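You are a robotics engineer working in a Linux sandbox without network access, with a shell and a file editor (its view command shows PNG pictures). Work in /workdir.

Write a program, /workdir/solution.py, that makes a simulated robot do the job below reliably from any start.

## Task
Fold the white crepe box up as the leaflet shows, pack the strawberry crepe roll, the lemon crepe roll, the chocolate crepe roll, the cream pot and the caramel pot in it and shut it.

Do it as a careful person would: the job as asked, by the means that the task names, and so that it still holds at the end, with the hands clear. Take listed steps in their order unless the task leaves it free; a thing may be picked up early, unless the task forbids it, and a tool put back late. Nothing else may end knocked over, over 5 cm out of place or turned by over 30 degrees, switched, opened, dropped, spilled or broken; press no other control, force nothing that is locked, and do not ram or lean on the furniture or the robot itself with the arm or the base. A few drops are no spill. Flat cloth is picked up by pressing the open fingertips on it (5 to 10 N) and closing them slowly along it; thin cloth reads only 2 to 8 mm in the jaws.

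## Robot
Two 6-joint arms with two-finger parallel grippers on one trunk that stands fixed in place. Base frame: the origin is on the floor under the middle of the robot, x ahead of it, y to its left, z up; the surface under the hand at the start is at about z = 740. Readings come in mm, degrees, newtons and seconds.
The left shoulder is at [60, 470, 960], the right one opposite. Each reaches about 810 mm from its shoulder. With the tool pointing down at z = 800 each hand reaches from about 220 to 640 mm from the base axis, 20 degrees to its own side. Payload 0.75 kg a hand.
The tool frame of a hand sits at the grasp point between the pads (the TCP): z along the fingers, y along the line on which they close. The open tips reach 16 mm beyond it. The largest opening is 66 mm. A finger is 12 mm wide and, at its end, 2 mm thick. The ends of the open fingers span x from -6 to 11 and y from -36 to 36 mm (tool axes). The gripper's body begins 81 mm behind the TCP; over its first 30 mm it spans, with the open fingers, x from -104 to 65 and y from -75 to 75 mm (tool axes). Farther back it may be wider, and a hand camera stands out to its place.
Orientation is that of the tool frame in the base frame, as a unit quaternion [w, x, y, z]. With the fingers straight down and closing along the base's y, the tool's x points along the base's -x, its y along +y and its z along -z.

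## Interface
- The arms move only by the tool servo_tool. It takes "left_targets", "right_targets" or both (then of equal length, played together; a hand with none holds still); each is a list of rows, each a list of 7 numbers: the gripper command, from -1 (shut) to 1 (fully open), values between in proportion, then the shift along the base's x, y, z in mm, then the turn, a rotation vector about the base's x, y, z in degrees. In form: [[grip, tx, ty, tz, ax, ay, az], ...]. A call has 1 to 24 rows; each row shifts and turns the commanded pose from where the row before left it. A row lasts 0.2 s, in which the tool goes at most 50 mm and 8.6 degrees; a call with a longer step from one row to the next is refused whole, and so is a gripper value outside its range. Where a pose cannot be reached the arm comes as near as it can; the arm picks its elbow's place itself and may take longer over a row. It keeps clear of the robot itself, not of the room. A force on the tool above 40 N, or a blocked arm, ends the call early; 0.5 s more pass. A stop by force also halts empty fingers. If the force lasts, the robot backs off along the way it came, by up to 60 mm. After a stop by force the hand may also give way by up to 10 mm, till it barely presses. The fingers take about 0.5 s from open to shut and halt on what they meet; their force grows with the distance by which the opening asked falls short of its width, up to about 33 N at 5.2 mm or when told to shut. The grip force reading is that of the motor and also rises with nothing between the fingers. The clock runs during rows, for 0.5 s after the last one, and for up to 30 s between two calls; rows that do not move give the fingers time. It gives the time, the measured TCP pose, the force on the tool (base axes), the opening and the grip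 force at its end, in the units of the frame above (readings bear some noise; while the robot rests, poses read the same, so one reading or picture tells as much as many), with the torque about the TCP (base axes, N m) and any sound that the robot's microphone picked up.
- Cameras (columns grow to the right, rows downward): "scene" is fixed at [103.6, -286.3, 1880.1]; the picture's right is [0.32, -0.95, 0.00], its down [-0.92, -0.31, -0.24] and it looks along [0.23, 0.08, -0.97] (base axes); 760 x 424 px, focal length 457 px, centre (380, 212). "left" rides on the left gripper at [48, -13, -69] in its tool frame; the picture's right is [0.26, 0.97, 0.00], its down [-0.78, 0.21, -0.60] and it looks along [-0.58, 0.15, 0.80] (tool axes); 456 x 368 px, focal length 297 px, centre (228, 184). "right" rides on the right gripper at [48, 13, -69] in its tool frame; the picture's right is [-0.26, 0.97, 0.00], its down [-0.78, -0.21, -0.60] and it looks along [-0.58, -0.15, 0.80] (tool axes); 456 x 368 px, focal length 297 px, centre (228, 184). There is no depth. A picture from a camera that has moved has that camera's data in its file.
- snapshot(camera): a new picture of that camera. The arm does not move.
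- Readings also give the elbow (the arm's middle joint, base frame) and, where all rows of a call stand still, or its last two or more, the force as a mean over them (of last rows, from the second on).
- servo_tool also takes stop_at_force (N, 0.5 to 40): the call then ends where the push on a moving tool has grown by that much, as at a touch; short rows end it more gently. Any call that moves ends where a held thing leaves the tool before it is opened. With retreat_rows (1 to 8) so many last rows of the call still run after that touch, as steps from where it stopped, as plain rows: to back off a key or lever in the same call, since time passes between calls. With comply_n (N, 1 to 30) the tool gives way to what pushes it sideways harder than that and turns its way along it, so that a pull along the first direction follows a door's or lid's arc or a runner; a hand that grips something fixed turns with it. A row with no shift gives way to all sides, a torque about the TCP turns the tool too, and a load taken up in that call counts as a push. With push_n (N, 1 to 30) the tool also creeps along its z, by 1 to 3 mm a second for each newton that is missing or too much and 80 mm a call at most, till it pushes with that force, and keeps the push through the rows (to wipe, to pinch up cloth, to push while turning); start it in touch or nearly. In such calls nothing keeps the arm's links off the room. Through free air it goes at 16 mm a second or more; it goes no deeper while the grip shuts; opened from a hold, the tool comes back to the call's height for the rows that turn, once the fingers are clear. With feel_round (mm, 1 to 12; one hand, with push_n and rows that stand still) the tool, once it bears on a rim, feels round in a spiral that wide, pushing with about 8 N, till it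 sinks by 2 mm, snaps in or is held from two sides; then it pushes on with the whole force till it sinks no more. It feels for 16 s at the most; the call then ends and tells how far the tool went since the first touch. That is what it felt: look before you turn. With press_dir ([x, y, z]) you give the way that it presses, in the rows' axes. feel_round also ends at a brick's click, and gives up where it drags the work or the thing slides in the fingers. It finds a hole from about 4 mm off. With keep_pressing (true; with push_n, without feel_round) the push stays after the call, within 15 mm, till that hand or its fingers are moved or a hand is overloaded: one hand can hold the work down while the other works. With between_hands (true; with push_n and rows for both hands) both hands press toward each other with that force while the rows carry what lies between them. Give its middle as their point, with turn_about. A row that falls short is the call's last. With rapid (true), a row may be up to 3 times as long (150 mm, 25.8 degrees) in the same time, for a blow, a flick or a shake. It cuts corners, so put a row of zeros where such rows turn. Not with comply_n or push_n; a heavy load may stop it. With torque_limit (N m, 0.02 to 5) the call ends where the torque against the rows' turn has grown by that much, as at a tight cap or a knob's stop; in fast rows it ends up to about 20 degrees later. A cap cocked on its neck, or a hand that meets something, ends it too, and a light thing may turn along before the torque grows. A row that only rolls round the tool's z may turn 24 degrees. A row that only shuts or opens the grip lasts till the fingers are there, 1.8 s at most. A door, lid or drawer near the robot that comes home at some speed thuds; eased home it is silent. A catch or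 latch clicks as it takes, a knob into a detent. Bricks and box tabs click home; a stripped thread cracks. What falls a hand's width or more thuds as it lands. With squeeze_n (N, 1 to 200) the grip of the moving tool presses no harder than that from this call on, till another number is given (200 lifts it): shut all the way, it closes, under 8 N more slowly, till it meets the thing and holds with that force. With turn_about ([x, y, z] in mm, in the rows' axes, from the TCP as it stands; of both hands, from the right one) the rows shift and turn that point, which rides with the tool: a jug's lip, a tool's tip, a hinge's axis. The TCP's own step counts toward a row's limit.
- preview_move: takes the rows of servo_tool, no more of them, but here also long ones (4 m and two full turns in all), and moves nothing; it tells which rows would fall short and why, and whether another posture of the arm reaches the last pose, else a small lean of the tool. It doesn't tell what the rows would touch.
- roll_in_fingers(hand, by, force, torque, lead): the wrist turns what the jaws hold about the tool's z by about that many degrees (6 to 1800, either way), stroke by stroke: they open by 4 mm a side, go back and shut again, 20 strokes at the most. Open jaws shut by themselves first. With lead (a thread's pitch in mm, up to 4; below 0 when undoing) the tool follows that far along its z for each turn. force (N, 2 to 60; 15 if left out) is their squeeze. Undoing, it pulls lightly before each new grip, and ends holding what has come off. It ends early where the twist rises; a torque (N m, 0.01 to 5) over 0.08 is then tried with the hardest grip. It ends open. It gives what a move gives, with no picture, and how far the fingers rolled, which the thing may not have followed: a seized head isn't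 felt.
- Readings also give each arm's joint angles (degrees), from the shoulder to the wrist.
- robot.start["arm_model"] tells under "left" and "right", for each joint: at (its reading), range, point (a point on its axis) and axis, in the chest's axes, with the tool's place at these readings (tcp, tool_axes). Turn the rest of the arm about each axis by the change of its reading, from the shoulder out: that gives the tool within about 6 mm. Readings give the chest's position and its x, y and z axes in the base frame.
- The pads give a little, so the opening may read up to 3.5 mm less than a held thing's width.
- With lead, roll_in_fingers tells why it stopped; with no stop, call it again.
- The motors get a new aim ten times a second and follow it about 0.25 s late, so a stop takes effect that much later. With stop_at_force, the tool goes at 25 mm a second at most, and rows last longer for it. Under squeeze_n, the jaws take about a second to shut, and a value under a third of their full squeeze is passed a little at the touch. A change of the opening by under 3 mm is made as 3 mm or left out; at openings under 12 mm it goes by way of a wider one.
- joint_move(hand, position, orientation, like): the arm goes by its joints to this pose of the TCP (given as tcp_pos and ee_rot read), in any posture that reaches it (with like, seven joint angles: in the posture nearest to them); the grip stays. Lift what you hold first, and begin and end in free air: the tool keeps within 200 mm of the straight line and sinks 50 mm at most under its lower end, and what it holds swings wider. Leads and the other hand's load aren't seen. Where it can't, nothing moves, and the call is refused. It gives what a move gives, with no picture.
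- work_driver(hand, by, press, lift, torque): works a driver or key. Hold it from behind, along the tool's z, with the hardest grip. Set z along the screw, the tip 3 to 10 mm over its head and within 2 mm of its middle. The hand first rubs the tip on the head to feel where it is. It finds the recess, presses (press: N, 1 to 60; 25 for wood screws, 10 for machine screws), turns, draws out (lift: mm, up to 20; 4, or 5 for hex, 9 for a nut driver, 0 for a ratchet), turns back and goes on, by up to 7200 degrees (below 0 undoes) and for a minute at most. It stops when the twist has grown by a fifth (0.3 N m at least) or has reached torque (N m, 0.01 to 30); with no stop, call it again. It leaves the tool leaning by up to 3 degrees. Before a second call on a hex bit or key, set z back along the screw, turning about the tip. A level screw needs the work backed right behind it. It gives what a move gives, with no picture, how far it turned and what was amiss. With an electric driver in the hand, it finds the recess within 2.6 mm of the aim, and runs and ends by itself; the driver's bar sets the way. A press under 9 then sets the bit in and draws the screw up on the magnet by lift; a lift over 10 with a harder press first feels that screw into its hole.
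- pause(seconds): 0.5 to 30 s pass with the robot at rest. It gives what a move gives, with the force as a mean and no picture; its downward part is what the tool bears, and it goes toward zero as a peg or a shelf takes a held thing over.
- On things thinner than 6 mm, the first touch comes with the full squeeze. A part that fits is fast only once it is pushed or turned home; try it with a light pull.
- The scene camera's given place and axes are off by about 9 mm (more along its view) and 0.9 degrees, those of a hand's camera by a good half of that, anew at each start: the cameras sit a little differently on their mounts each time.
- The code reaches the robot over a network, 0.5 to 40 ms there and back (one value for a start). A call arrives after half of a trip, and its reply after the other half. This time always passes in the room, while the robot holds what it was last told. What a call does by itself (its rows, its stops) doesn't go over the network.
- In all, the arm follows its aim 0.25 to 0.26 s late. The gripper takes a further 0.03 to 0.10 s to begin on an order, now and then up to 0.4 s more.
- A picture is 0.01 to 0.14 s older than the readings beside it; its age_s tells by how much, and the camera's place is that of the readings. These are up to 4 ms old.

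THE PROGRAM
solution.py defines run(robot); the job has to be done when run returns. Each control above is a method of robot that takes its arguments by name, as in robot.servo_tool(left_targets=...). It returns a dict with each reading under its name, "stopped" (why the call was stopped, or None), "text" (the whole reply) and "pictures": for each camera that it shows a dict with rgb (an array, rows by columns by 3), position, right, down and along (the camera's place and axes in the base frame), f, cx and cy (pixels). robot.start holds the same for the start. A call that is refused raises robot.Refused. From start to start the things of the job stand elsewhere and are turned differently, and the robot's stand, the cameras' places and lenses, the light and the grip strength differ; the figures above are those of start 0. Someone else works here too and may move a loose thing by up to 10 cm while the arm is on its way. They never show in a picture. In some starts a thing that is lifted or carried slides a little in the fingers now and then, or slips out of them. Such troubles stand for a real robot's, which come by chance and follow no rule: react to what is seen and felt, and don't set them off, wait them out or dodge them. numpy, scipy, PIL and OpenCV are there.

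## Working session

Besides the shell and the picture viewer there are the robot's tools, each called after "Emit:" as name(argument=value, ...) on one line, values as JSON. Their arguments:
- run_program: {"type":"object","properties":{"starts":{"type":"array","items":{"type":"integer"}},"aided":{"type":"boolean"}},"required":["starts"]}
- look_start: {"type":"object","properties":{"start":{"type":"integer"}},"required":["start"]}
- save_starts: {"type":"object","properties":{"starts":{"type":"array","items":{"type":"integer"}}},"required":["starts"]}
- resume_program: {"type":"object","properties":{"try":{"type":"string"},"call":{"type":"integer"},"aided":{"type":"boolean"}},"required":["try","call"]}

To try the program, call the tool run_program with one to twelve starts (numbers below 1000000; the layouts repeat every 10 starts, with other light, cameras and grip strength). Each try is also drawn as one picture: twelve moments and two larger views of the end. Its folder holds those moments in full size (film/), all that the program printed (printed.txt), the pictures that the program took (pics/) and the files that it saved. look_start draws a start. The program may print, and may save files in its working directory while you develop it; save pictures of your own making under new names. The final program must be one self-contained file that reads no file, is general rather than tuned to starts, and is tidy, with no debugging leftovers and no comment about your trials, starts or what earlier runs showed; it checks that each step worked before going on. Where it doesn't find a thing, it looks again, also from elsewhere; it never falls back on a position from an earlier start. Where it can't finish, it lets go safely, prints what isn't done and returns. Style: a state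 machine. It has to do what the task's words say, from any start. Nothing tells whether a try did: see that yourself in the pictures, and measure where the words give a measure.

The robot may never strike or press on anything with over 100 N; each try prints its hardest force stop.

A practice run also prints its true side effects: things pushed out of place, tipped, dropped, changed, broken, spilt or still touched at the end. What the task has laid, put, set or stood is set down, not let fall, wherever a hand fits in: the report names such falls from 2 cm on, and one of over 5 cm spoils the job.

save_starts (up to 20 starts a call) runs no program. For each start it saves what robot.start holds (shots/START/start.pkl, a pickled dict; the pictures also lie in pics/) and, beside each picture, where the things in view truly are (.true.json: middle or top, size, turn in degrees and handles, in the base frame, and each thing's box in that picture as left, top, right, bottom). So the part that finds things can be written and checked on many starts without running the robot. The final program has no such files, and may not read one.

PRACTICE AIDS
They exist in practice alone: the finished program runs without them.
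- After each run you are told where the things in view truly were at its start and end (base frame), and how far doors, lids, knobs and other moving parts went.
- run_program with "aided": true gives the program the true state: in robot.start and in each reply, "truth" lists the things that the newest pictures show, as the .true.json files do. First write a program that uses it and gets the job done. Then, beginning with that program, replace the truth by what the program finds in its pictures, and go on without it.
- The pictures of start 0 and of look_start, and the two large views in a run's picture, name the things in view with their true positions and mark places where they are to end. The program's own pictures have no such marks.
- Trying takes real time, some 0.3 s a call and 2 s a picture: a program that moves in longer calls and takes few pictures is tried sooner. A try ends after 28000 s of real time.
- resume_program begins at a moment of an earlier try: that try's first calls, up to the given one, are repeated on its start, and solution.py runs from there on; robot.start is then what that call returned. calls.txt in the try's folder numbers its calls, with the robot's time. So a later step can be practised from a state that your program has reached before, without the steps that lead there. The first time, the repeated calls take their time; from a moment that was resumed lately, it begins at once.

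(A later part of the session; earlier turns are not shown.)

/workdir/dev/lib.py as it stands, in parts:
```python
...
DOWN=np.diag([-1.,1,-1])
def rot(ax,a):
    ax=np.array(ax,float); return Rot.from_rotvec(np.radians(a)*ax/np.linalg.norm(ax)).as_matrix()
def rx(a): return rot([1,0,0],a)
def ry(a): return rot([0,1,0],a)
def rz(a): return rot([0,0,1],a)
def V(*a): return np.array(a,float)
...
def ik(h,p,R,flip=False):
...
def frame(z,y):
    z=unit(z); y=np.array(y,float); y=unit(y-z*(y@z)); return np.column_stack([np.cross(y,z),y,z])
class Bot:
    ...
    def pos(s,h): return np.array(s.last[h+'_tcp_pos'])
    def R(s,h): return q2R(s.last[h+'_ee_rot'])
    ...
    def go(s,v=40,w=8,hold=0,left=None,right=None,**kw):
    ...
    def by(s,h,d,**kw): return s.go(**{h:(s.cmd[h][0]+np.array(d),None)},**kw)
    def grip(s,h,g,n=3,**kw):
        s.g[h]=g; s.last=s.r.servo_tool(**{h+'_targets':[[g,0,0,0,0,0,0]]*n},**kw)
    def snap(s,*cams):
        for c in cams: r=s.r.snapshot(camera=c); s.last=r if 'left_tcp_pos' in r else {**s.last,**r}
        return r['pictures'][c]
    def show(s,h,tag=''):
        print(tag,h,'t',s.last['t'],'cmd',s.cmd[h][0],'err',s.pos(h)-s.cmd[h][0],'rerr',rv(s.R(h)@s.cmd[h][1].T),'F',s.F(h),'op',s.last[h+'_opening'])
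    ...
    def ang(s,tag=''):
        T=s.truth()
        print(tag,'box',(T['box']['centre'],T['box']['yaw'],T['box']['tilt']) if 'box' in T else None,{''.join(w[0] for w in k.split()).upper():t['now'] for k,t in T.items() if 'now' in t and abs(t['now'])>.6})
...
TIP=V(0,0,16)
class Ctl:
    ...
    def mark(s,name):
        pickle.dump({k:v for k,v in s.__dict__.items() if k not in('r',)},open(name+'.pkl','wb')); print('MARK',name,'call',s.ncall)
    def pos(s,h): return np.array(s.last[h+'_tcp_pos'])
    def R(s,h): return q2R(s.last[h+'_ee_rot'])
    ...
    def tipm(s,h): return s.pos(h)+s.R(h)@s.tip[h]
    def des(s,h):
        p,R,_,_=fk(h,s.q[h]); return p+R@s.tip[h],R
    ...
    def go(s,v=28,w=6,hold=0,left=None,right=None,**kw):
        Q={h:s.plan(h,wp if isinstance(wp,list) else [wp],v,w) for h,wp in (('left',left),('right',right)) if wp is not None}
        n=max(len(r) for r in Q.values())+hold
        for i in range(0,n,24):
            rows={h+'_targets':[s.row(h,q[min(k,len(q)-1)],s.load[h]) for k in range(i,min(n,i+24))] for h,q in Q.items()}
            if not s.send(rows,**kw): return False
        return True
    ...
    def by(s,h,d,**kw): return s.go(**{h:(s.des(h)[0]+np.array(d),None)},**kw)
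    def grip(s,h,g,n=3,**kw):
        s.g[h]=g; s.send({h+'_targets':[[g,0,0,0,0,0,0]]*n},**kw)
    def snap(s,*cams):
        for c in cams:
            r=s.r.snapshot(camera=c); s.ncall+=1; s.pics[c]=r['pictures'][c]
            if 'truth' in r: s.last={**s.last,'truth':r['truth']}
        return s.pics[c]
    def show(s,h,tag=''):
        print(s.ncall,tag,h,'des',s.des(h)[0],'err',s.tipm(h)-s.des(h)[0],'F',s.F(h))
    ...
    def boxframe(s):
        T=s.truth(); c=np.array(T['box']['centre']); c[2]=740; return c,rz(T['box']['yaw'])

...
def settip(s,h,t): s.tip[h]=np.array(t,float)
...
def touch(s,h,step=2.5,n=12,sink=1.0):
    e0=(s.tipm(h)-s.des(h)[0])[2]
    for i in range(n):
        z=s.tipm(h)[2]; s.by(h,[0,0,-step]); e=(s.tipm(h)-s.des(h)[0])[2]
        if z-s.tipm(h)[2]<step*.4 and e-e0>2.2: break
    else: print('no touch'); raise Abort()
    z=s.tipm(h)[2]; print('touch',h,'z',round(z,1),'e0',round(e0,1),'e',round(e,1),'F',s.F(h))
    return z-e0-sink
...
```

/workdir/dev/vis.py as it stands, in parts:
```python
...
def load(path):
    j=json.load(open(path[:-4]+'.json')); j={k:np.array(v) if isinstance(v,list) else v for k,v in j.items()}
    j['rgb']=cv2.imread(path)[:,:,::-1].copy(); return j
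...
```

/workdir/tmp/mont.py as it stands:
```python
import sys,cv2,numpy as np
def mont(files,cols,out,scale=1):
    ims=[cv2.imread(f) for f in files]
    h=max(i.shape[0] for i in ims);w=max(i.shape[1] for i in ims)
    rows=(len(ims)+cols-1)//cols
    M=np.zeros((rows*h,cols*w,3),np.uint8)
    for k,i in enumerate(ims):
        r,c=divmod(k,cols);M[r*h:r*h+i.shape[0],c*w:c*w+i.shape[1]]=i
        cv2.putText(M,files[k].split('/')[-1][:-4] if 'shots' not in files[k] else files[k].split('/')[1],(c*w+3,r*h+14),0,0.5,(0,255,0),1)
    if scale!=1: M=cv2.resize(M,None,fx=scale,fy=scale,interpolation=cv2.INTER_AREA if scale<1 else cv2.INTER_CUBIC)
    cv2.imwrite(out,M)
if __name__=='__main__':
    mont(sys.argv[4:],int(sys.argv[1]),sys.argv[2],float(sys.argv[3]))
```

View /workdir/tmp/m1.png

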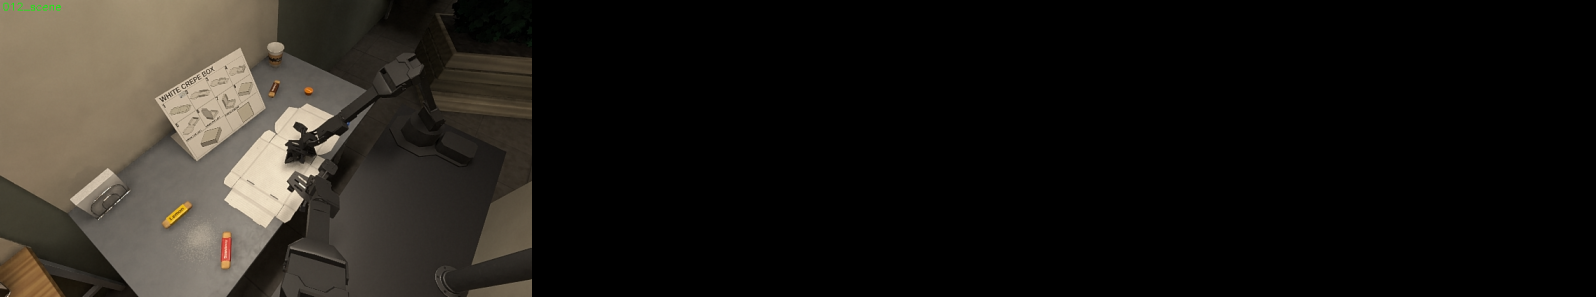

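```bash
cd /workdir; ls; ls dev tmp runs; cat dev/lib.py
```

```text
dev
pics
runs
shots
solution.py
start0
tmp
dev:
__pycache__
lib.py
vis.py

runs:
002_start1
003_start7
004_start7
005_start22
005_start7
006_start7
007_start7
008_start1
009_start1
010_start1
011_start1
012_start1
013_start1

tmp:
fr.py
fr2.py
fr3.py
fr4.py
geo.py
kp.py
last.sh
m1.png
m2.png
mont.py
import numpy as np, time, json, pickle
from scipy.spatial.transform import Rotation as Rot
np.set_printoptions(precision=1,suppress=True,linewidth=200)
def q2R(q): return Rot.from_quat([q[1],q[2],q[3],q[0]]).as_matrix()
def R2q(R):
    q=Rot.from_matrix(R).as_quat(); return [q[3],q[0],q[1],q[2]]
DOWN=np.diag([-1.,1,-1])
def rot(ax,a):
    ax=np.array(ax,float); return Rot.from_rotvec(np.radians(a)*ax/np.linalg.norm(ax)).as_matrix()
def rx(a): return rot([1,0,0],a)
def ry(a): return rot([0,1,0],a)
def rz(a): return rot([0,0,1],a)
def V(*a): return np.array(a,float)
def unit(v): v=np.array(v,float); return v/np.linalg.norm(v)
def rv(R): return np.degrees(Rot.from_matrix(R).as_rotvec())
SH={'left':V(60,470,960),'right':V(60,-470,960)}
SG={'left':-1,'right':1}
def fk(h,q):
    s=SG[h]; q=list(q)
    R=rz(s*q[0])@ry(q[1]); e=SH[h]+R@V(59.5,0,300)
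    R=R@ry(q[3]); w=e+R@V(0,0,300)
    R=R@rz(s*q[4])@ry(q[5])@rz(s*q[6])
    return w+R@V(0,0,199.8),R,e,w
def ik(h,p,R,flip=False):
    s=SG[h]; w=np.array(p)-199.8*R[:,2]-SH[h]
    a=np.degrees(np.arctan2(w[1],w[0])); r=np.hypot(w[0],w[1]); L=np.hypot(59.5,300); d=np.linalg.norm(w)
    c=(d*d-L*L-300*300)/(2*L*300)
    if c>1: return None
    off=np.degrees(np.arctan2(59.5,300)); el=np.degrees(np.arccos(c))
    q2=np.degrees(np.arctan2(r,w[2])-np.arctan2(300*np.sin(np.radians(el)),L+300*c))-off
    q4=el+off
    M=(rz(a)@ry(q2+q4)).T@R
    e=Rot.from_matrix(M).as_euler('ZYZ',degrees=True)
    if flip: e=V(e[0]+180,-e[1],e[2]+180)
    e=(e+180)%360-180
    return V(s*a,q2,0,q4,s*e[0],e[1],s*e[2])
def frame(z,y):
    z=unit(z); y=np.array(y,float); y=unit(y-z*(y@z)); return np.column_stack([np.cross(y,z),y,z])
class Bot:
    def __init__(s,robot):
        s.r=robot; s.last=robot.start
        s.cmd={h:[np.array(s.last[h+'_tcp_pos']),q2R(s.last[h+'_ee_rot'])] for h in SH}
        s.g={h:(1. if s.last[h+'_opening']>60 else -1. if s.last[h+'_opening']<6 else s.last[h+'_opening']/33-1) for h in SH}
    def pos(s,h): return np.array(s.last[h+'_tcp_pos'])
    def R(s,h): return q2R(s.last[h+'_ee_rot'])
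    def F(s,h): return np.array(s.last[h+'_force'])
    def rows(s,h,wps,v,w):
        out=[];p,R=s.cmd[h]
        for p2,R2 in wps:
            p2=np.array(p2,float); R2=R if R2 is None else R2
            n=max(1,int(np.ceil(np.linalg.norm(p2-p)/v-1e-6)),int(np.ceil(np.linalg.norm(rv(R2@R.T))/w-1e-6)))
            out+=[[float(s.g[h]),*map(float,(p2-p)/n),*map(float,rv(R2@R.T)/n)]]*n
            p,R=p2,R2
        s.cmd[h]=[p,R]
        return out
    def go(s,v=40,w=8,hold=0,left=None,right=None,**kw):
        rows={}
        for h,wp in (('left',left),('right',right)):
            if wp is None: continue
            rows[h]=s.rows(h,wp if isinstance(wp,list) else [wp],v,w)
        n=max(len(r) for r in rows.values())+hold
        for h in rows: rows[h]+=[[float(s.g[h]),0,0,0,0,0,0]]*(n-len(rows[h]))
        for i in range(0,n,24):
            s.last=s.r.servo_tool(**{h+'_targets':r[i:i+24] for h,r in rows.items()},**kw)
            bad=[(k,s.last[k]) for k in s.last if 'reach' in k or 'sound' in k or 'heard' in k]
            if bad: print('!!',bad)
            if s.last['stopped'] or any('reach' in k for k,_ in bad):
                print('STOP',s.last['stopped'])
                for h in rows: s.cmd[h]=[s.pos(h),s.R(h)]
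                break
        return s.last
    def by(s,h,d,**kw): return s.go(**{h:(s.cmd[h][0]+np.array(d),None)},**kw)
    def grip(s,h,g,n=3,**kw):
        s.g[h]=g; s.last=s.r.servo_tool(**{h+'_targets':[[g,0,0,0,0,0,0]]*n},**kw)
    def snap(s,*cams):
        for c in cams: r=s.r.snapshot(camera=c); s.last=r if 'left_tcp_pos' in r else {**s.last,**r}
        return r['pictures'][c]
    def show(s,h,tag=''):
        print(tag,h,'t',s.last['t'],'cmd',s.cmd[h][0],'err',s.pos(h)-s.cmd[h][0],'rerr',rv(s.R(h)@s.cmd[h][1].T),'F',s.F(h),'op',s.last[h+'_opening'])
    def truth(s): return {t['name'].replace('white crepe box ','').replace('white crepe ',''):t for t in s.last.get('truth',[])}
    def ang(s,tag=''):
        T=s.truth()
        print(tag,'box',(T['box']['centre'],T['box']['yaw'],T['box']['tilt']) if 'box' in T else None,{''.join(w[0] for w in k.split()).upper():t['now'] for k,t in T.items() if 'now' in t and abs(t['now'])>.6})
JI=[0,1,3,4,5,6]
def jac(h,q):
    p,R,_,_=fk(h,q); J=np.zeros((6,7))
    for j in JI:
        p2,R2,_,_=fk(h,np.array(q)+np.eye(7)[j]*1e-3); J[:3,j]=(p2-p)/np.radians(1e-3)/1000; J[3:,j]=rv(R2@R.T)/1e-3
    return J
def grav(h,q):
    def pe(q):
        p,R,e,w=fk(h,q); return (0.5*(SH[h][2]+e[2])*0.8+0.5*(e[2]+w[2])*0.7+0.8*(w+R@V(-10,0,100))[2])*9.81e-3
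    return np.array([(pe(q+np.eye(7)[j]*.01)-pe(q))/np.radians(.01) for j in range(7)])

DEAD=V(.15,.68,0,.42,.2,.22,.2)
SAGK=V(0,.16,0,.17,1.0,.1,.3)
KP=V(.8,.21,0,.21,.8,.35,2.)
TIP=V(0,0,16)
class Ctl:
    def __init__(s,robot,state=None):
        s.r=robot; s.last=robot.start; s.pics={}
        s.cmd={};s.q={};s.dir={};s.bias={};s.g={};s.tip={};s.load={}
        for h in SH:
            s.cmd[h]=(s.pos(h)+V(1,0,8),DOWN.copy()); s.q[h]=s.qm(h); s.dir[h]=np.zeros(7); s.bias[h]=np.zeros(7); s.g[h]=1.; s.tip[h]=TIP.copy(); s.load[h]=np.zeros(3)
        s.ncall=0
        if state:
            s.__dict__.update(pickle.load(open(state,'rb')))
    def mark(s,name):
        pickle.dump({k:v for k,v in s.__dict__.items() if k not in('r',)},open(name+'.pkl','wb')); print('MARK',name,'call',s.ncall)
    def pos(s,h): return np.array(s.last[h+'_tcp_pos'])
    def R(s,h): return q2R(s.last[h+'_ee_rot'])
    def F(s,h): return np.array(s.last[h+'_force'])
    def qm(s,h):
        q=ik(h,s.pos(h),s.R(h)); return np.array(s.last[h+'_joint angles']) if q is None else q
    def tipm(s,h): return s.pos(h)+s.R(h)@s.tip[h]
    def des(s,h):
        p,R,_,_=fk(h,s.q[h]); return p+R@s.tip[h],R
    def row(s,h,q,F):
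        dq=q-s.q[h]; s.dir[h]=np.clip(s.dir[h]+dq/.08,-1,1); s.q[h]=q
        d=s.dir[h]
        qc=q+s.bias[h]+SAGK*grav(h,q)+DEAD*d
        if np.any(F): qc=qc+KP*(jac(h,q)[:3].T@F)
        p,R,_,_=fk(h,qc); p0,R0=s.cmd[h]; s.cmd[h]=(p,R)
        return [float(s.g[h]),*map(float,p-p0),*map(float,rv(R@R0.T))]
    def plan(s,h,wps,v,w):
        p,R=s.des(h); out=[]
        for wp in wps:
            p2=np.array(wp[0],float); R2=R if wp[1] is None else wp[1]
            r=rv(R2@R.T); n=max(1,int(np.ceil(np.linalg.norm(p2-p)/v-1e-3)),int(np.ceil(np.linalg.norm(r)/w-1e-3)))
            for i in range(1,n+1):
                Ri=Rot.from_rotvec(np.radians(r*i/n)).as_matrix()@R
                q=ik(h,p+(p2-p)*i/n-Ri@s.tip[h],Ri)
                if q is None: raise ValueError(f'unreachable {h} {p2}')
                out.append(q)
            p,R=p2,R2
        return out
    def go(s,v=28,w=6,hold=0,left=None,right=None,**kw):
        Q={h:s.plan(h,wp if isinstance(wp,list) else [wp],v,w) for h,wp in (('left',left),('right',right)) if wp is not None}
        n=max(len(r) for r in Q.values())+hold
        for i in range(0,n,24):
            rows={h+'_targets':[s.row(h,q[min(k,len(q)-1)],s.load[h]) for k in range(i,min(n,i+24))] for h,q in Q.items()}
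            if not s.send(rows,**kw): return False
        return True
    def send(s,rows,**kw):
        s.last=s.r.servo_tool(**rows,**kw); s.ncall+=1; pickle.dump((s.ncall,dict(s.cmd),dict(s.q),dict(s.dir),{k:v for k,v in s.last.items() if k not in('pictures','text')}),open('trace.pkl','ab'))
        extra=[l for l in s.last['text'].split('\n') if not l.startswith(('t:','left_','right_','chest','left joints','right joints'))]
        if extra: print('!!',s.ncall,extra)
        if s.last['stopped'] or any('reach' in k for k in s.last):
            for h in SH:
                if h+'_targets' in rows: s.cmd[h]=(s.pos(h),s.R(h)); s.q[h]=s.qm(h)
            if 'stop_at_force' not in kw: s.snap('scene'); raise Abort()
            return False
        return True
    def settle(s,*hs,n=2,tol=.8):
        for i in range(n):
            rows={}
            for h in hs:
                if np.linalg.norm(s.tipm(h)-s.des(h)[0])<tol: continue
                e=s.q[h]-s.qm(h)
                same=e*s.dir[h]>0
                s.bias[h]+=np.where(np.abs(s.dir[h])>.9,e,0)
                s.dir[h]=np.where(np.abs(e)>.04,np.sign(e),s.dir[h])
                rows[h+'_targets']=[s.row(h,s.q[h],s.load[h])]
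            if not rows: break
            s.send(rows)
    def by(s,h,d,**kw): return s.go(**{h:(s.des(h)[0]+np.array(d),None)},**kw)
    def grip(s,h,g,n=3,**kw):
        s.g[h]=g; s.send({h+'_targets':[[g,0,0,0,0,0,0]]*n},**kw)
    def snap(s,*cams):
        for c in cams:
            r=s.r.snapshot(camera=c); s.ncall+=1; s.pics[c]=r['pictures'][c]
            if 'truth' in r: s.last={**s.last,'truth':r['truth']}
        return s.pics[c]
    def show(s,h,tag=''):
        print(s.ncall,tag,h,'des',s.des(h)[0],'err',s.tipm(h)-s.des(h)[0],'F',s.F(h))
    truth=Bot.truth; ang=Bot.ang
    def boxframe(s):
        T=s.truth(); c=np.array(T['box']['centre']); c[2]=740; return c,rz(T['box']['yaw'])

class Abort(Exception): pass
def experiment(f):
    def run(robot):
        import sys,traceback
        out=sys.stdout; sys.stdout=open('log.txt','w',buffering=1)
        try: f(robot)
        except Exception: print(traceback.format_exc()[-700:]); print('ABORTED',file=out)
        sys.stdout=out
    return run
def settip(s,h,t): s.tip[h]=np.array(t,float)
Ctl.settip=settip
def touch(s,h,step=2.5,n=12,sink=1.0):
    e0=(s.tipm(h)-s.des(h)[0])[2]
    for i in range(n):
        z=s.tipm(h)[2]; s.by(h,[0,0,-step]); e=(s.tipm(h)-s.des(h)[0])[2]
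        if z-s.tipm(h)[2]<step*.4 and e-e0>2.2: break
    else: print('no touch'); raise Abort()
    z=s.tipm(h)[2]; print('touch',h,'z',round(z,1),'e0',round(e0,1),'e',round(e,1),'F',s.F(h))
    return z-e0-sink
Ctl.touch=touch
def trace(run):
    import glob; f=open(glob.glob(f'/workdir/runs/{run}*/trace.pkl')[0],'rb'); out=[]
    while True:
        try: out.append(pickle.load(f))
        except EOFError: return out
```

```bash
cd /workdir; cat solution.py; cat dev/vis.py; cat tmp/last.sh; cat shots/0/pics/*scene*.true.json | head -150
```

```text
import sys; sys.path.insert(0,'/workdir/dev')
from lib import *
@experiment
def run(robot):
    b=Ctl(robot); c,B=b.boxframe(); W=lambda *p:c+B@V(*p)
    b.g={'left':1,'right':-1}
    Rr=rot([-1,1,0],-35)@rz(50)@DOWN@rz(90)
    b.settip('left',(0,-34,16))
    Rl=B@rz(180)@ry(-15)@rx(-10)@DOWN@rz(90)
    b.go(right=(W(0,70,60),Rr),left=(W(240,-70,90),Rl))
    b.go(right=(W(0,70,10),Rr),v=10)
    b.touch('right'); b.load['right']=V(0,0,-8); b.by('right',[0,0,0]); b.show('right')
    b.by('right',[-90,0,0],v=8); b.show('right'); b.snap('scene'); b.ang()
    c,B=b.boxframe(); Rl=B@rz(180)@ry(-15)@rx(-10)@DOWN@rz(90)
    b.go(left=[(W(168,-70,30),Rl),(W(165,-70,-10),Rl),(W(150,-70,-10),Rl)],v=8); b.show('left'); b.snap('left'); b.ang(); b.mark('a')
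    c[2]+=4
    def arc(a,r): return W(101.6+r*np.cos(np.radians(a)),-70,1.6+r*np.sin(np.radians(a)))
    for a in (-8,-4,0,5,10,15,20,25,30):
        b.go(left=(arc(a,46),Rl),v=3,hold=4); b.show('left'); b.ang()
    b.snap('left')
    prev=30
    for a in (45,70,90,110,130,150,165):
        b.go(left=[(arc(x,40),Rl) for x in range(prev,a+1,5)],v=6,hold=4); b.show('left'); b.ang('in')
        prev=max(10,a-70)
        b.go(left=[(arc(x,40),Rl) for x in range(a,prev-1,-10)],v=10); b.ang('out')
        b.send({'left_targets':[[1,0,0,0,0,0,0]]*15}); b.ang('later')
    b.snap('left','scene'); b.mark('b')
    for i in range(3): robot.pause(seconds=10); b.by('left',[0,0,0]); b.ang('wait')
import numpy as np, cv2, json, pickle
def load(path):
    j=json.load(open(path[:-4]+'.json')); j={k:np.array(v) if isinstance(v,list) else v for k,v in j.items()}
    j['rgb']=cv2.imread(path)[:,:,::-1].copy(); return j
def proj(c,P):
    d=np.asarray(P,float)-c['position']; z=d@c['along']
    return np.stack([c['cx']+c['f']*(d@c['right'])/z,c['cy']+c['f']*(d@c['down'])/z],-1)
def back(c,uv,z):
    uv=np.asarray(uv,float); d=c['along']+((uv[...,0:1]-c['cx'])*c['right']+(uv[...,1:2]-c['cy'])*c['down'])/c['f']
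    return c['position']+d*((z-c['position'][2])/d[...,2:3])
def top(c,z,x0=0,x1=900,y0=-750,y1=750,s=2.,grid=100):
    xs=np.arange(x1,x0,-s);ys=np.arange(y1,y0,-s)
    P=np.stack([*np.meshgrid(xs,ys,indexing='ij'),np.full((len(xs),len(ys)),z)],-1)
    uv=proj(c,P).astype(np.float32)-0.5
    im=cv2.remap(c['rgb'],uv[...,0],uv[...,1],cv2.INTER_CUBIC)[:,:,::-1].copy()
    if grid:
        for x in range(int(np.ceil(x0/grid)*grid),int(x1),grid):
            for y in range(int(np.ceil(y0/grid)*grid),int(y1),grid):
                cv2.circle(im,(int((y1-y)/s),int((x1-x)/s)),1,(0,255,255) if x and y else (0,0,255),-1)
    return im
#!/bin/bash
# usage: last.sh run cols scale [from]
R=$(ls -d /workdir/runs/$1* | head -1)
python3 /workdir/tmp/mont.py $2 /workdir/tmp/m1.png $3 $(ls $R/pics/*.png | grep -v 000_ | grep -E "${4:-.}")
{"time_s": 0.0, "things": [{"name": "white crepe box", "centre": [397.0, 154.0, 741.0], "size": [203.0, 213.0, 3.0], "yaw": 178.0, "tilt": 0, "foot_top_z": [740.0, 743.0], "box": [208, 122, 312, 216]}, {"name": "strawberry crepe roll", "centre": [451.0, 466.0, 750.0], "size": [120.0, 32.0, 21.0], "yaw": -32.0, "tilt": 0, "foot_top_z": [740.0, 761.0]}, {"name": "white crepe box inside", "top": [397.0, 152.0, 743.0], "size": [176.0, 176.0], "yaw": 178.0}, {"name": "lemon crepe roll", "centre": [654.0, 356.0, 750.0], "size": [120.0, 32.0, 21.0], "yaw": -144.0, "tilt": 0, "foot_top_z": [740.0, 761.0], "box": [215, 43, 236, 83]}, {"name": "chocolate crepe roll", "centre": [624.0, -430.0, 750.0], "size": [120.0, 32.0, 21.0], "yaw": -144.0, "tilt": 0, "foot_top_z": [740.0, 761.0], "box": [484, 130, 510, 173]}, {"name": "cream pot", "centre": [348.0, -395.0, 750.0], "size": [43.0, 43.0, 21.0], "yaw": -99.0, "tilt": 0, "foot_top_z": [740.0, 761.0], "box": [449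, 237, 466, 254]}, {"name": "caramel pot", "centre": [328.0, -513.0, 750.0], "size": [43.0, 43.0, 21.0], "yaw": -80.0, "tilt": 0, "foot_top_z": [740.0, 761.0], "box": [493, 258, 511, 276]}, {"name": "white crepe box right lid wing", "centre": [271.0, -107.0, 741.0], "handles": [[254.0, -119.0, 741.0]], "moves": "turns", "axis": [0.03, 1.0, 0.0], "pivot": [292.0, -104.0, 741.0], "now": 0.0, "shut_open": [90.0, 0.0], "box": [305, 222, 375, 260]}, {"name": "white crepe box lid", "centre": [389.0, -107.0, 741.0], "moves": "turns", "axis": [-1.0, 0.03, 0.0], "pivot": [392.0, -6.0, 741.0], "now": 0.0, "shut_open": [90.0, 0.0], "box": [303, 160, 402, 247]}, {"name": "white crepe box lid flap", "centre": [385.0, -231.0, 741.0], "handles": [[384.0, -246.0, 741.0]], "moves": "turns", "axis": [-1.0, 0.03, 0.0], "pivot": [386.0, -209.0, 741.0], "now": 0.0, "shut_open": [90.0, 0.0], "box": [378, 180, 416, 246]}, {"name": "white crepe box right side", "centre": [269.0, 158.0, 741.0], "moves": "turns", "axis": [0.03, 1.0, 0.0], "pivot": [295.0, 157.0, 741.0], "now": 0.0, "shut_open": [90.0, 0.0], "box": [200, 190, 282, 235]}, {"name": "white crepe box right front ear", "centre": [273.0, 290.0, 741.0], "handles": [[278.0, 313.0, 741.0]], "moves": "turns", "axis": [1.0, -0.03, 0.0], "pivot": [271.0, 261.0, 741.0], "now": -0.0, "shut_open": [90.0, 0.0], "box": [181, 184, 208, 208]}, {"name": "white crepe box front wall", "centre": [401.0, 287.0, 741.0], "moves": "turns", "axis": [1.0, -0.03, 0.0], "pivot": [400.0, 260.0, 741.0], "now": -0.0, "shut_open": [90.0, 0.0], "box": [189, 116, 239, 190]}, {"name": "white crepe box right back ear", "centre": [265.0, 25.0, 741.0], "handles": [[268.0, 2.0, 741.0]], "moves": "turns", "axis": [-1.0, 0.03, 0.0], "pivot": [265.0, 55.0, 741.0], "now": 0.0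, "shut_open": [90.0, 0.0], "box": [274, 216, 303, 239]}, {"name": "white crepe box back wall", "centre": [393.0, 21.0, 741.0], "moves": "turns", "axis": [-1.0, 0.03, 0.0], "pivot": [393.0, 47.0, 741.0], "now": -0.0, "shut_open": [90.0, 0.0], "box": [283, 146, 331, 222]}, {"name": "white crepe box left lid wing", "centre": [507.0, -115.0, 741.0], "handles": [[522.0, -127.0, 741.0]], "moves": "turns", "axis": [-0.03, -1.0, 0.0], "pivot": [486.0, -110.0, 741.0], "now": 0.0, "shut_open": [90.0, 0.0], "box": [373, 151, 400, 176]}]}
```

View /workdir/start0/pics/000_scene.png

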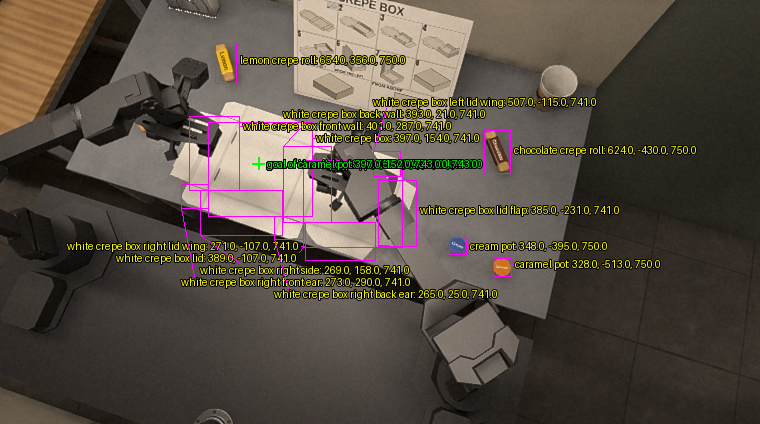

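```bash
cd /workdir; sed -i 's/Rr=rot(\[-1,1,0\],-35)@rz(50)@DOWN@rz(90)/Rr=rot([-1,1,0],-8)@rz(50)@DOWN@rz(90)/' solution.py; python3 - <<'E'
import sys; sys.path.insert(0,'dev')
from lib import *
Rr=rot([-1,1,0],-8)@rz(50)@DOWN@rz(90)
for x in (487,440,397):
    print(ik('right',V(x,-90,743)-Rr@TIP,Rr))
B=rz(-178)
Rl=B@rz(180)@ry(-15)@rx(-10)@DOWN@rz(90)
print(Rl)
for p in ([232,50,730],[295,50,785],[330,50,760]):
    print(ik('left',V(*p)-Rl@V(0,-34,16),Rl))
E
```

```text
[41.5 52.8  0.  64.5  0.6 54.8 81.2]
[45.  46.4  0.  77.5  0.  48.1 85. ]
[48.6 41.7  0.  87.1 -0.7 43.3 89.2]
[[ 0.   1.   0.3]
 [ 1.   0.  -0.2]
 [-0.2  0.3 -1. ]]
[ 68.8  34.4   0.  105.7 -23.6  27.3  -0.7]
[ 61.1  30.7   0.   98.2 -14.6  36.1 -17.5]
[ 57.3  36.3   0.   93.6 -13.3  34.5 -22.1]
```

Emit:
run_program(starts=[1], aided=true)

```text
start 1: the program ran to its end; ended at 15 s after 12 calls; force stops 0; side effects: takeaway is still touched; picture: runs/014_start1/film.png
truly, at the start (base frame, mm): white crepe box middle [487.0, -20.0, 741.0], turned -178.0 degrees; strawberry crepe roll middle [384.0, 328.0, 750.0], turned -49.0 degrees; white crepe box inside top [487.0, -22.0, 743.0], turned -178.0 degrees; lemon crepe roll middle [609.0, 349.0, 750.0], turned -95.0 degrees; chocolate crepe roll middle [735.0, -402.0, 750.0], turned 110.0 degrees; cream pot middle [339.0, -415.0, 750.0], turned -160.0 degrees; caramel pot middle [585.0, -493.0, 750.0], turned 176.0 degrees; white crepe box right lid wing middle [378.0, -289.0, 741.0], turned to 0.0 degrees (shut 90.0, open 0.0); white crepe box lid middle [496.0, -281.0, 741.0], turned to 0.0 degrees (shut 90.0, open 0.0); white crepe box right front ear middle [354.0, 108.0, 741.0], turned to -0.0 degrees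 (shut 90.0, open 0.0); white crepe box right back ear middle [363.0, -157.0, 741.0], turned to 0.0 degrees (shut 90.0, open 0.0); white crepe box lid flap middle [500.0, -405.0, 741.0], turned to 0.0 degrees (shut 90.0, open 0.0); white crepe box back wall middle [491.0, -153.0, 741.0], turned to -0.0 degrees (shut 90.0, open 0.0); white crepe box right side middle [358.0, -25.0, 741.0], turned to 0.0 degrees (shut 90.0, open 0.0); white crepe box left lid wing middle [614.0, -281.0, 741.0], turned to 0.0 degrees (shut 90.0, open 0.0); white crepe box front wall middle [482.0, 113.0, 741.0], turned to -0.0 degrees (shut 90.0, open 0.0)
truly, at the end (base frame, mm): white crepe box middle [403.0, -22.0, 741.0], turned -175.0 degrees; strawberry crepe roll middle [384.0, 328.0, 750.0], turned -49.0 degrees; white crepe box inside top [403.0, -24.0, 743.0], turned -175.0 degrees; lemon crepe roll middle [609.0, 349.0, 750.0], turned -95.0 degrees; chocolate crepe roll middle [735.0, -402.0, 750.0], turned 110.0 degrees; cream pot middle [334.0, -417.0, 750.0], turned -158.0 degrees; caramel pot middle [585.0, -493.0, 750.0], turned 176.0 degrees; white crepe box right front ear middle [263.0, 98.0, 742.0], turned to 0.0 degrees (shut 90.0, open 0.0); white crepe box back wall middle [415.0, -155.0, 741.0], turned to 0.0 degrees (shut 90.0, open 0.0); white crepe box right side middle [275.0, -34.0, 742.0], turned to 0.1 degrees (shut 90.0, open 0.0); white crepe box right back ear middle [287.0, -166.0, 742.0], turned to 0.5 degrees (shut 90.0, open 0.0); white crepe box left side middle [530.0, -10.0, 742.0], turned to 0.1 degrees (shut 90.0, open 0.0); white crepe box left back ear middle [542.0, -142.0, 742.0], turned to 0.1 degrees (shut 90.0, open 0.0); white crepe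 box front wall middle [390.0, 111.0, 742.0], turned to 0.1 degrees (shut 90.0, open 0.0); white crepe box wall top middle [388.0, 141.0, 742.0], turned to 0.0 degrees (shut 90.0, open 0.0); white crepe box inner wall middle [385.0, 170.0, 742.0], turned to -0.0 degrees (shut 90.0, open 0.0)
truly, parts that move: white crepe box right lid wing turns from 90 (shut) to 0 (open) degrees: 0 at the start, 0 to 0 on the way, 0 at the end; white crepe box lid turns from 90 (shut) to 0 (open) degrees: 0 at the start, 0 to 0 on the way, -0 at the end; white crepe box right front ear turns from 90 (shut) to 0 (open) degrees: -0 at the start, -0 to -0 on the way, 0 at the end; white crepe box right back ear turns from 90 (shut) to 0 (open) degrees: 0 at the start, 0 to 0.5 on the way, 0.5 at the end; white crepe box lid flap turns from 90 (shut) to 0 (open) degrees: 0 at the start, 0 to 0 on the way, 0 at the end; white crepe box back wall turns from 90 (shut) to 0 (open) degrees: -0 at the start, -0 to -0 on the way, 0 at the end; white crepe box right side turns from 90 (shut) to 0 (open) degrees: 0 at the start, 0 to 0.1 on the way, 0.1 at the end; white crepe box left lid wing turns from 90 (shut) to 0 (open) degrees: 0 at the start, 0 to 0 on the way, 0 at the end
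ABORTED
```

```bash
cd /workdir; cat runs/014*/log.txt; bash tmp/last.sh 014 2 1
```

```text
touch right z 743.3 e0 2.2 e 5.8 F [-5.4 -5.7  9.1]
8  right des [489.4 -90.  737.5] err [1.3 1.6 5.8] F [-7.7 -6.7 18.1]
9  right des [399.4 -90.  737.5] err [10.2 -2.7  5.3] F [8.  5.8 5.6]
 box ([403.0, -22.0, 741.0], -175.0, 0) {}
!! 11 ["left hand out of reach, approached as far as the arm can: row 10 (row 10: the arm would meet the robot's body; short by 6.0 mm and 0.0 degrees)"]
Traceback (most recent call last):
  File "/workdir/dev/lib.py", line 185, in run
    try: f(robot)
         ~^^^^^^^
  File "solution.py", line 15, in run
    b.go(left=[(W(168,-70,30),Rl),(W(165,-70,-10),Rl),(W(150,-70,-10),Rl)],v=8); b.show('left'); b.snap('left'); b.ang(); b.mark('a')
    ~~~~^^^^^^^^^^^^^^^^^^^^^^^^^^^^^^^^^^^^^^^^^^^^^^^^^^^^^^^^^^^^^^^^^^^^^^^
  File "/workdir/dev/lib.py", line 142, in go
    if not s.send(rows,**kw): return False
           ~~~~~~^^^^^^^^^^^
  File "/workdir/dev/lib.py", line 151, in send
    if 'stop_at_force' not in kw: s.snap('scene'); raise Abort()
                                                   ^^^^^^^^^^^^^
lib.Abort
```

View /workdir/tmp/m1.png

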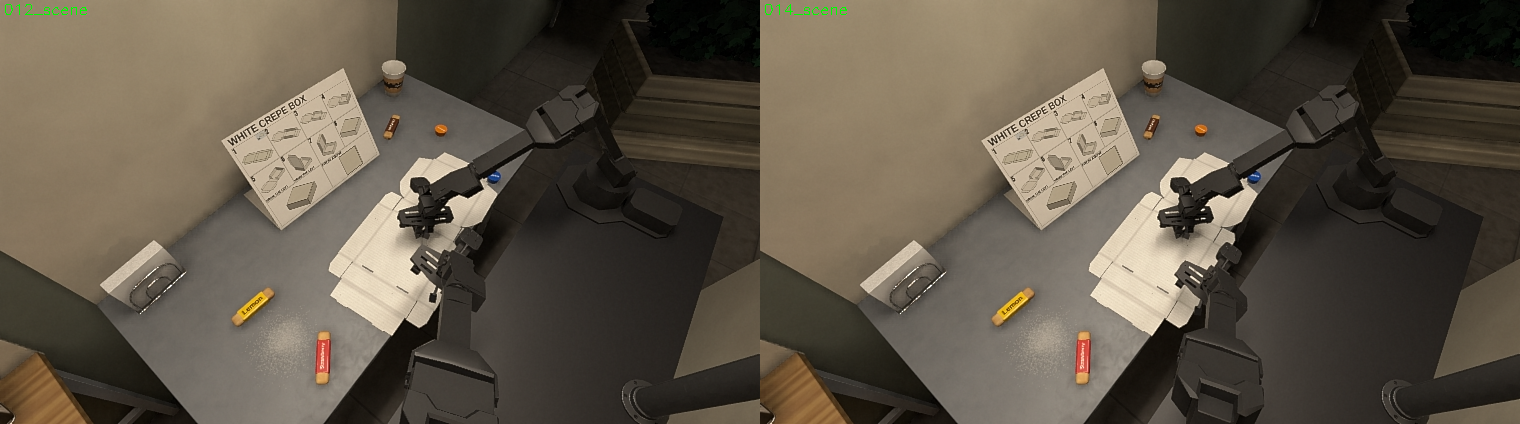

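```bash
cd /workdir; cat > solution.py <<'E'
import sys; sys.path.insert(0,'/workdir/dev')
from lib import *
@experiment
def run(robot):
    b=Ctl(robot); c,B=b.boxframe(); W=lambda *p:c+B@V(*p)
    h='left'; o=B[:,0]; ax=np.cross(o,[0,0,1]); R0=frame([0,0,-1],-o)
    Rr=lambda a:rot(ax,a)@R0
    b.settip(h,(0,34,16))
    Y=-50; X=92
    b.go(left=(W(X,Y,90),Rr(0)),right=(V(330,-400,1000),None)); b.snap('left'); b.ang()
    b.go(left=(W(X,Y,14),Rr(6)),v=15); b.touch(h,step=2); z1=b.tipm(h)[2]
    b.go(left=(W(X,Y,20),Rr(-12)),v=15); b.touch(h,step=2); z2=(b.pos(h)+b.R(h)@V(0,-34,16))[2]
    a0=np.degrees((z2-z1)/68); print('z',z1,z2,'roll',a0)
    b.go(left=(W(X,Y,12),Rr(a0)),v=15); b.touch(h,step=2); b.show(h); b.snap('left'); b.ang(); b.mark('a')
    b.load[h]=V(0,0,-10); b.by(h,[0,0,0]); b.show(h)
    b.g[h]=-1
    b.go(left=b.des(h),hold=5,squeeze_n=7); b.show(h); print(b.last['left_opening'],b.last['left_grasp_force']); b.snap('left'); b.ang()
    b.settip(h,(0,b.last['left_opening']/2+1,16))
    p=b.des(h)[0]
    for a in (3,6,10,15,20,30,40):
        b.go(left=(p,Rr(a0+a)),w=3); b.show(h); print(a,b.last['left_opening'],b.last['left_grasp_force']); b.ang()
    b.snap('left','scene'); b.mark('b')
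    b.grip(h,1); b.ang()
    b.load[h]=V(0,0,0); b.by(h,[0,0,0]); b.ang()
    b.go(left=(p+V(0,0,3),Rr(a0)),w=5); b.ang(); b.snap('left')
    for i in range(2): robot.pause(seconds=5); b.by('left',[0,0,0]); b.ang('wait')
E
```

```text
(no output)
```

Emit:
run_program(starts=[1], aided=true)

```text
start 1: the program ran to its end; ended at 35 s after 34 calls; force stops 0; side effects: none; picture: runs/015_start1/film.png
truly, at the start (base frame, mm): white crepe box middle [487.0, -20.0, 741.0], turned -178.0 degrees; strawberry crepe roll middle [384.0, 328.0, 750.0], turned -49.0 degrees; white crepe box inside top [487.0, -22.0, 743.0], turned -178.0 degrees; lemon crepe roll middle [609.0, 349.0, 750.0], turned -95.0 degrees; chocolate crepe roll middle [735.0, -402.0, 750.0], turned 110.0 degrees; cream pot middle [339.0, -415.0, 750.0], turned -160.0 degrees; caramel pot middle [585.0, -493.0, 750.0], turned 176.0 degrees; white crepe box right lid wing middle [378.0, -289.0, 741.0], turned to 0.0 degrees (shut 90.0, open 0.0); white crepe box lid middle [496.0, -281.0, 741.0], turned to 0.0 degrees (shut 90.0, open 0.0); white crepe box right front ear middle [354.0, 108.0, 741.0], turned to -0.0 degrees (shut 90.0, open 0.0); white crepe box right back ear middle [363.0, -157.0, 741.0], turned to 0.0 degrees (shut 90.0, open 0.0); white crepe box lid flap middle [500.0, -405.0, 741.0], turned to 0.0 degrees (shut 90.0, open 0.0); white crepe box back wall middle [491.0, -153.0, 741.0], turned to -0.0 degrees (shut 90.0, open 0.0); white crepe box right side middle [358.0, -25.0, 741.0], turned to 0.0 degrees (shut 90.0, open 0.0); white crepe box left lid wing middle [614.0, -281.0, 741.0], turned to 0.0 degrees (shut 90.0, open 0.0); white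 crepe box front wall middle [482.0, 113.0, 741.0], turned to -0.0 degrees (shut 90.0, open 0.0)
truly, at the end (base frame, mm): white crepe box middle [465.0, -12.0, 741.0], turned -175.0 degrees; strawberry crepe roll middle [384.0, 328.0, 750.0], turned -49.0 degrees; lemon crepe roll middle [609.0, 349.0, 750.0], turned -95.0 degrees; chocolate crepe roll middle [735.0, -402.0, 750.0], turned 110.0 degrees; cream pot middle [339.0, -415.0, 750.0], turned -160.0 degrees; caramel pot middle [585.0, -493.0, 750.0], turned 176.0 degrees; white crepe box right side middle [337.0, -22.0, 742.0], turned to 0.1 degrees (shut 90.0, open 0.0); white crepe box right front ear middle [327.0, 110.0, 742.0], turned to 0.1 degrees (shut 90.0, open 0.0); white crepe box front wall middle [454.0, 121.0, 742.0], turned to 0.0 degrees (shut 90.0, open 0.0); white crepe box wall top middle [452.0, 151.0, 742.0], turned to -0.0 degrees (shut 90.0, open 0.0); white crepe box inner wall middle [450.0, 180.0, 742.0], turned to -0.0 degrees (shut 90.0, open 0.0); white crepe box right back ear middle [348.0, -154.0, 742.0], turned to 0.0 degrees (shut 90.0, open 0.0); white crepe box back wall middle [476.0, -145.0, 741.0], turned to 0.0 degrees (shut 90.0, open 0.0); white crepe box left side middle [593.0, -2.0, 741.0], turned to -0.0 degrees (shut 90.0, open 0.0); white crepe box left front ear middle [582.0, 130.0, 742.0], turned to 0.0 degrees (shut 90.0, open 0.0); white crepe box left back ear middle [603.0, -134.0, 742.0], turned to 0.1 degrees (shut 90.0, open 0.0)
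truly, parts that move: white crepe box right lid wing turns from 90 (shut) to 0 (open) degrees: 0 at the start, 0 to 0 on the way, 0 at the end; white crepe box lid turns from 90 (shut) to 0 (open) degrees: 0 at the start, 0 to 0 on the way, 0 at the end; white crepe box right front ear turns from 90 (shut) to 0 (open) degrees: -0 at the start, -0 to 0.1 on the way, 0.1 at the end; white crepe box right back ear turns from 90 (shut) to 0 (open) degrees: 0 at the start, 0 to 0 on the way, 0 at the end; white crepe box lid flap turns from 90 (shut) to 0 (open) degrees: 0 at the start, 0 to 0 on the way, 0 at the end; white crepe box back wall turns from 90 (shut) to 0 (open) degrees: -0 at the start, -0 to -0 on the way, 0 at the end; white crepe box right side turns from 90 (shut) to 0 (open) degrees: 0 at the start, 0 to 11.5 on the way, 0.1 at the end; white crepe box left lid wing turns from 90 (shut) to 0 (open) degrees: 0 at the start, 0 to 0 on the way, 0 at the end
ABORTED
```

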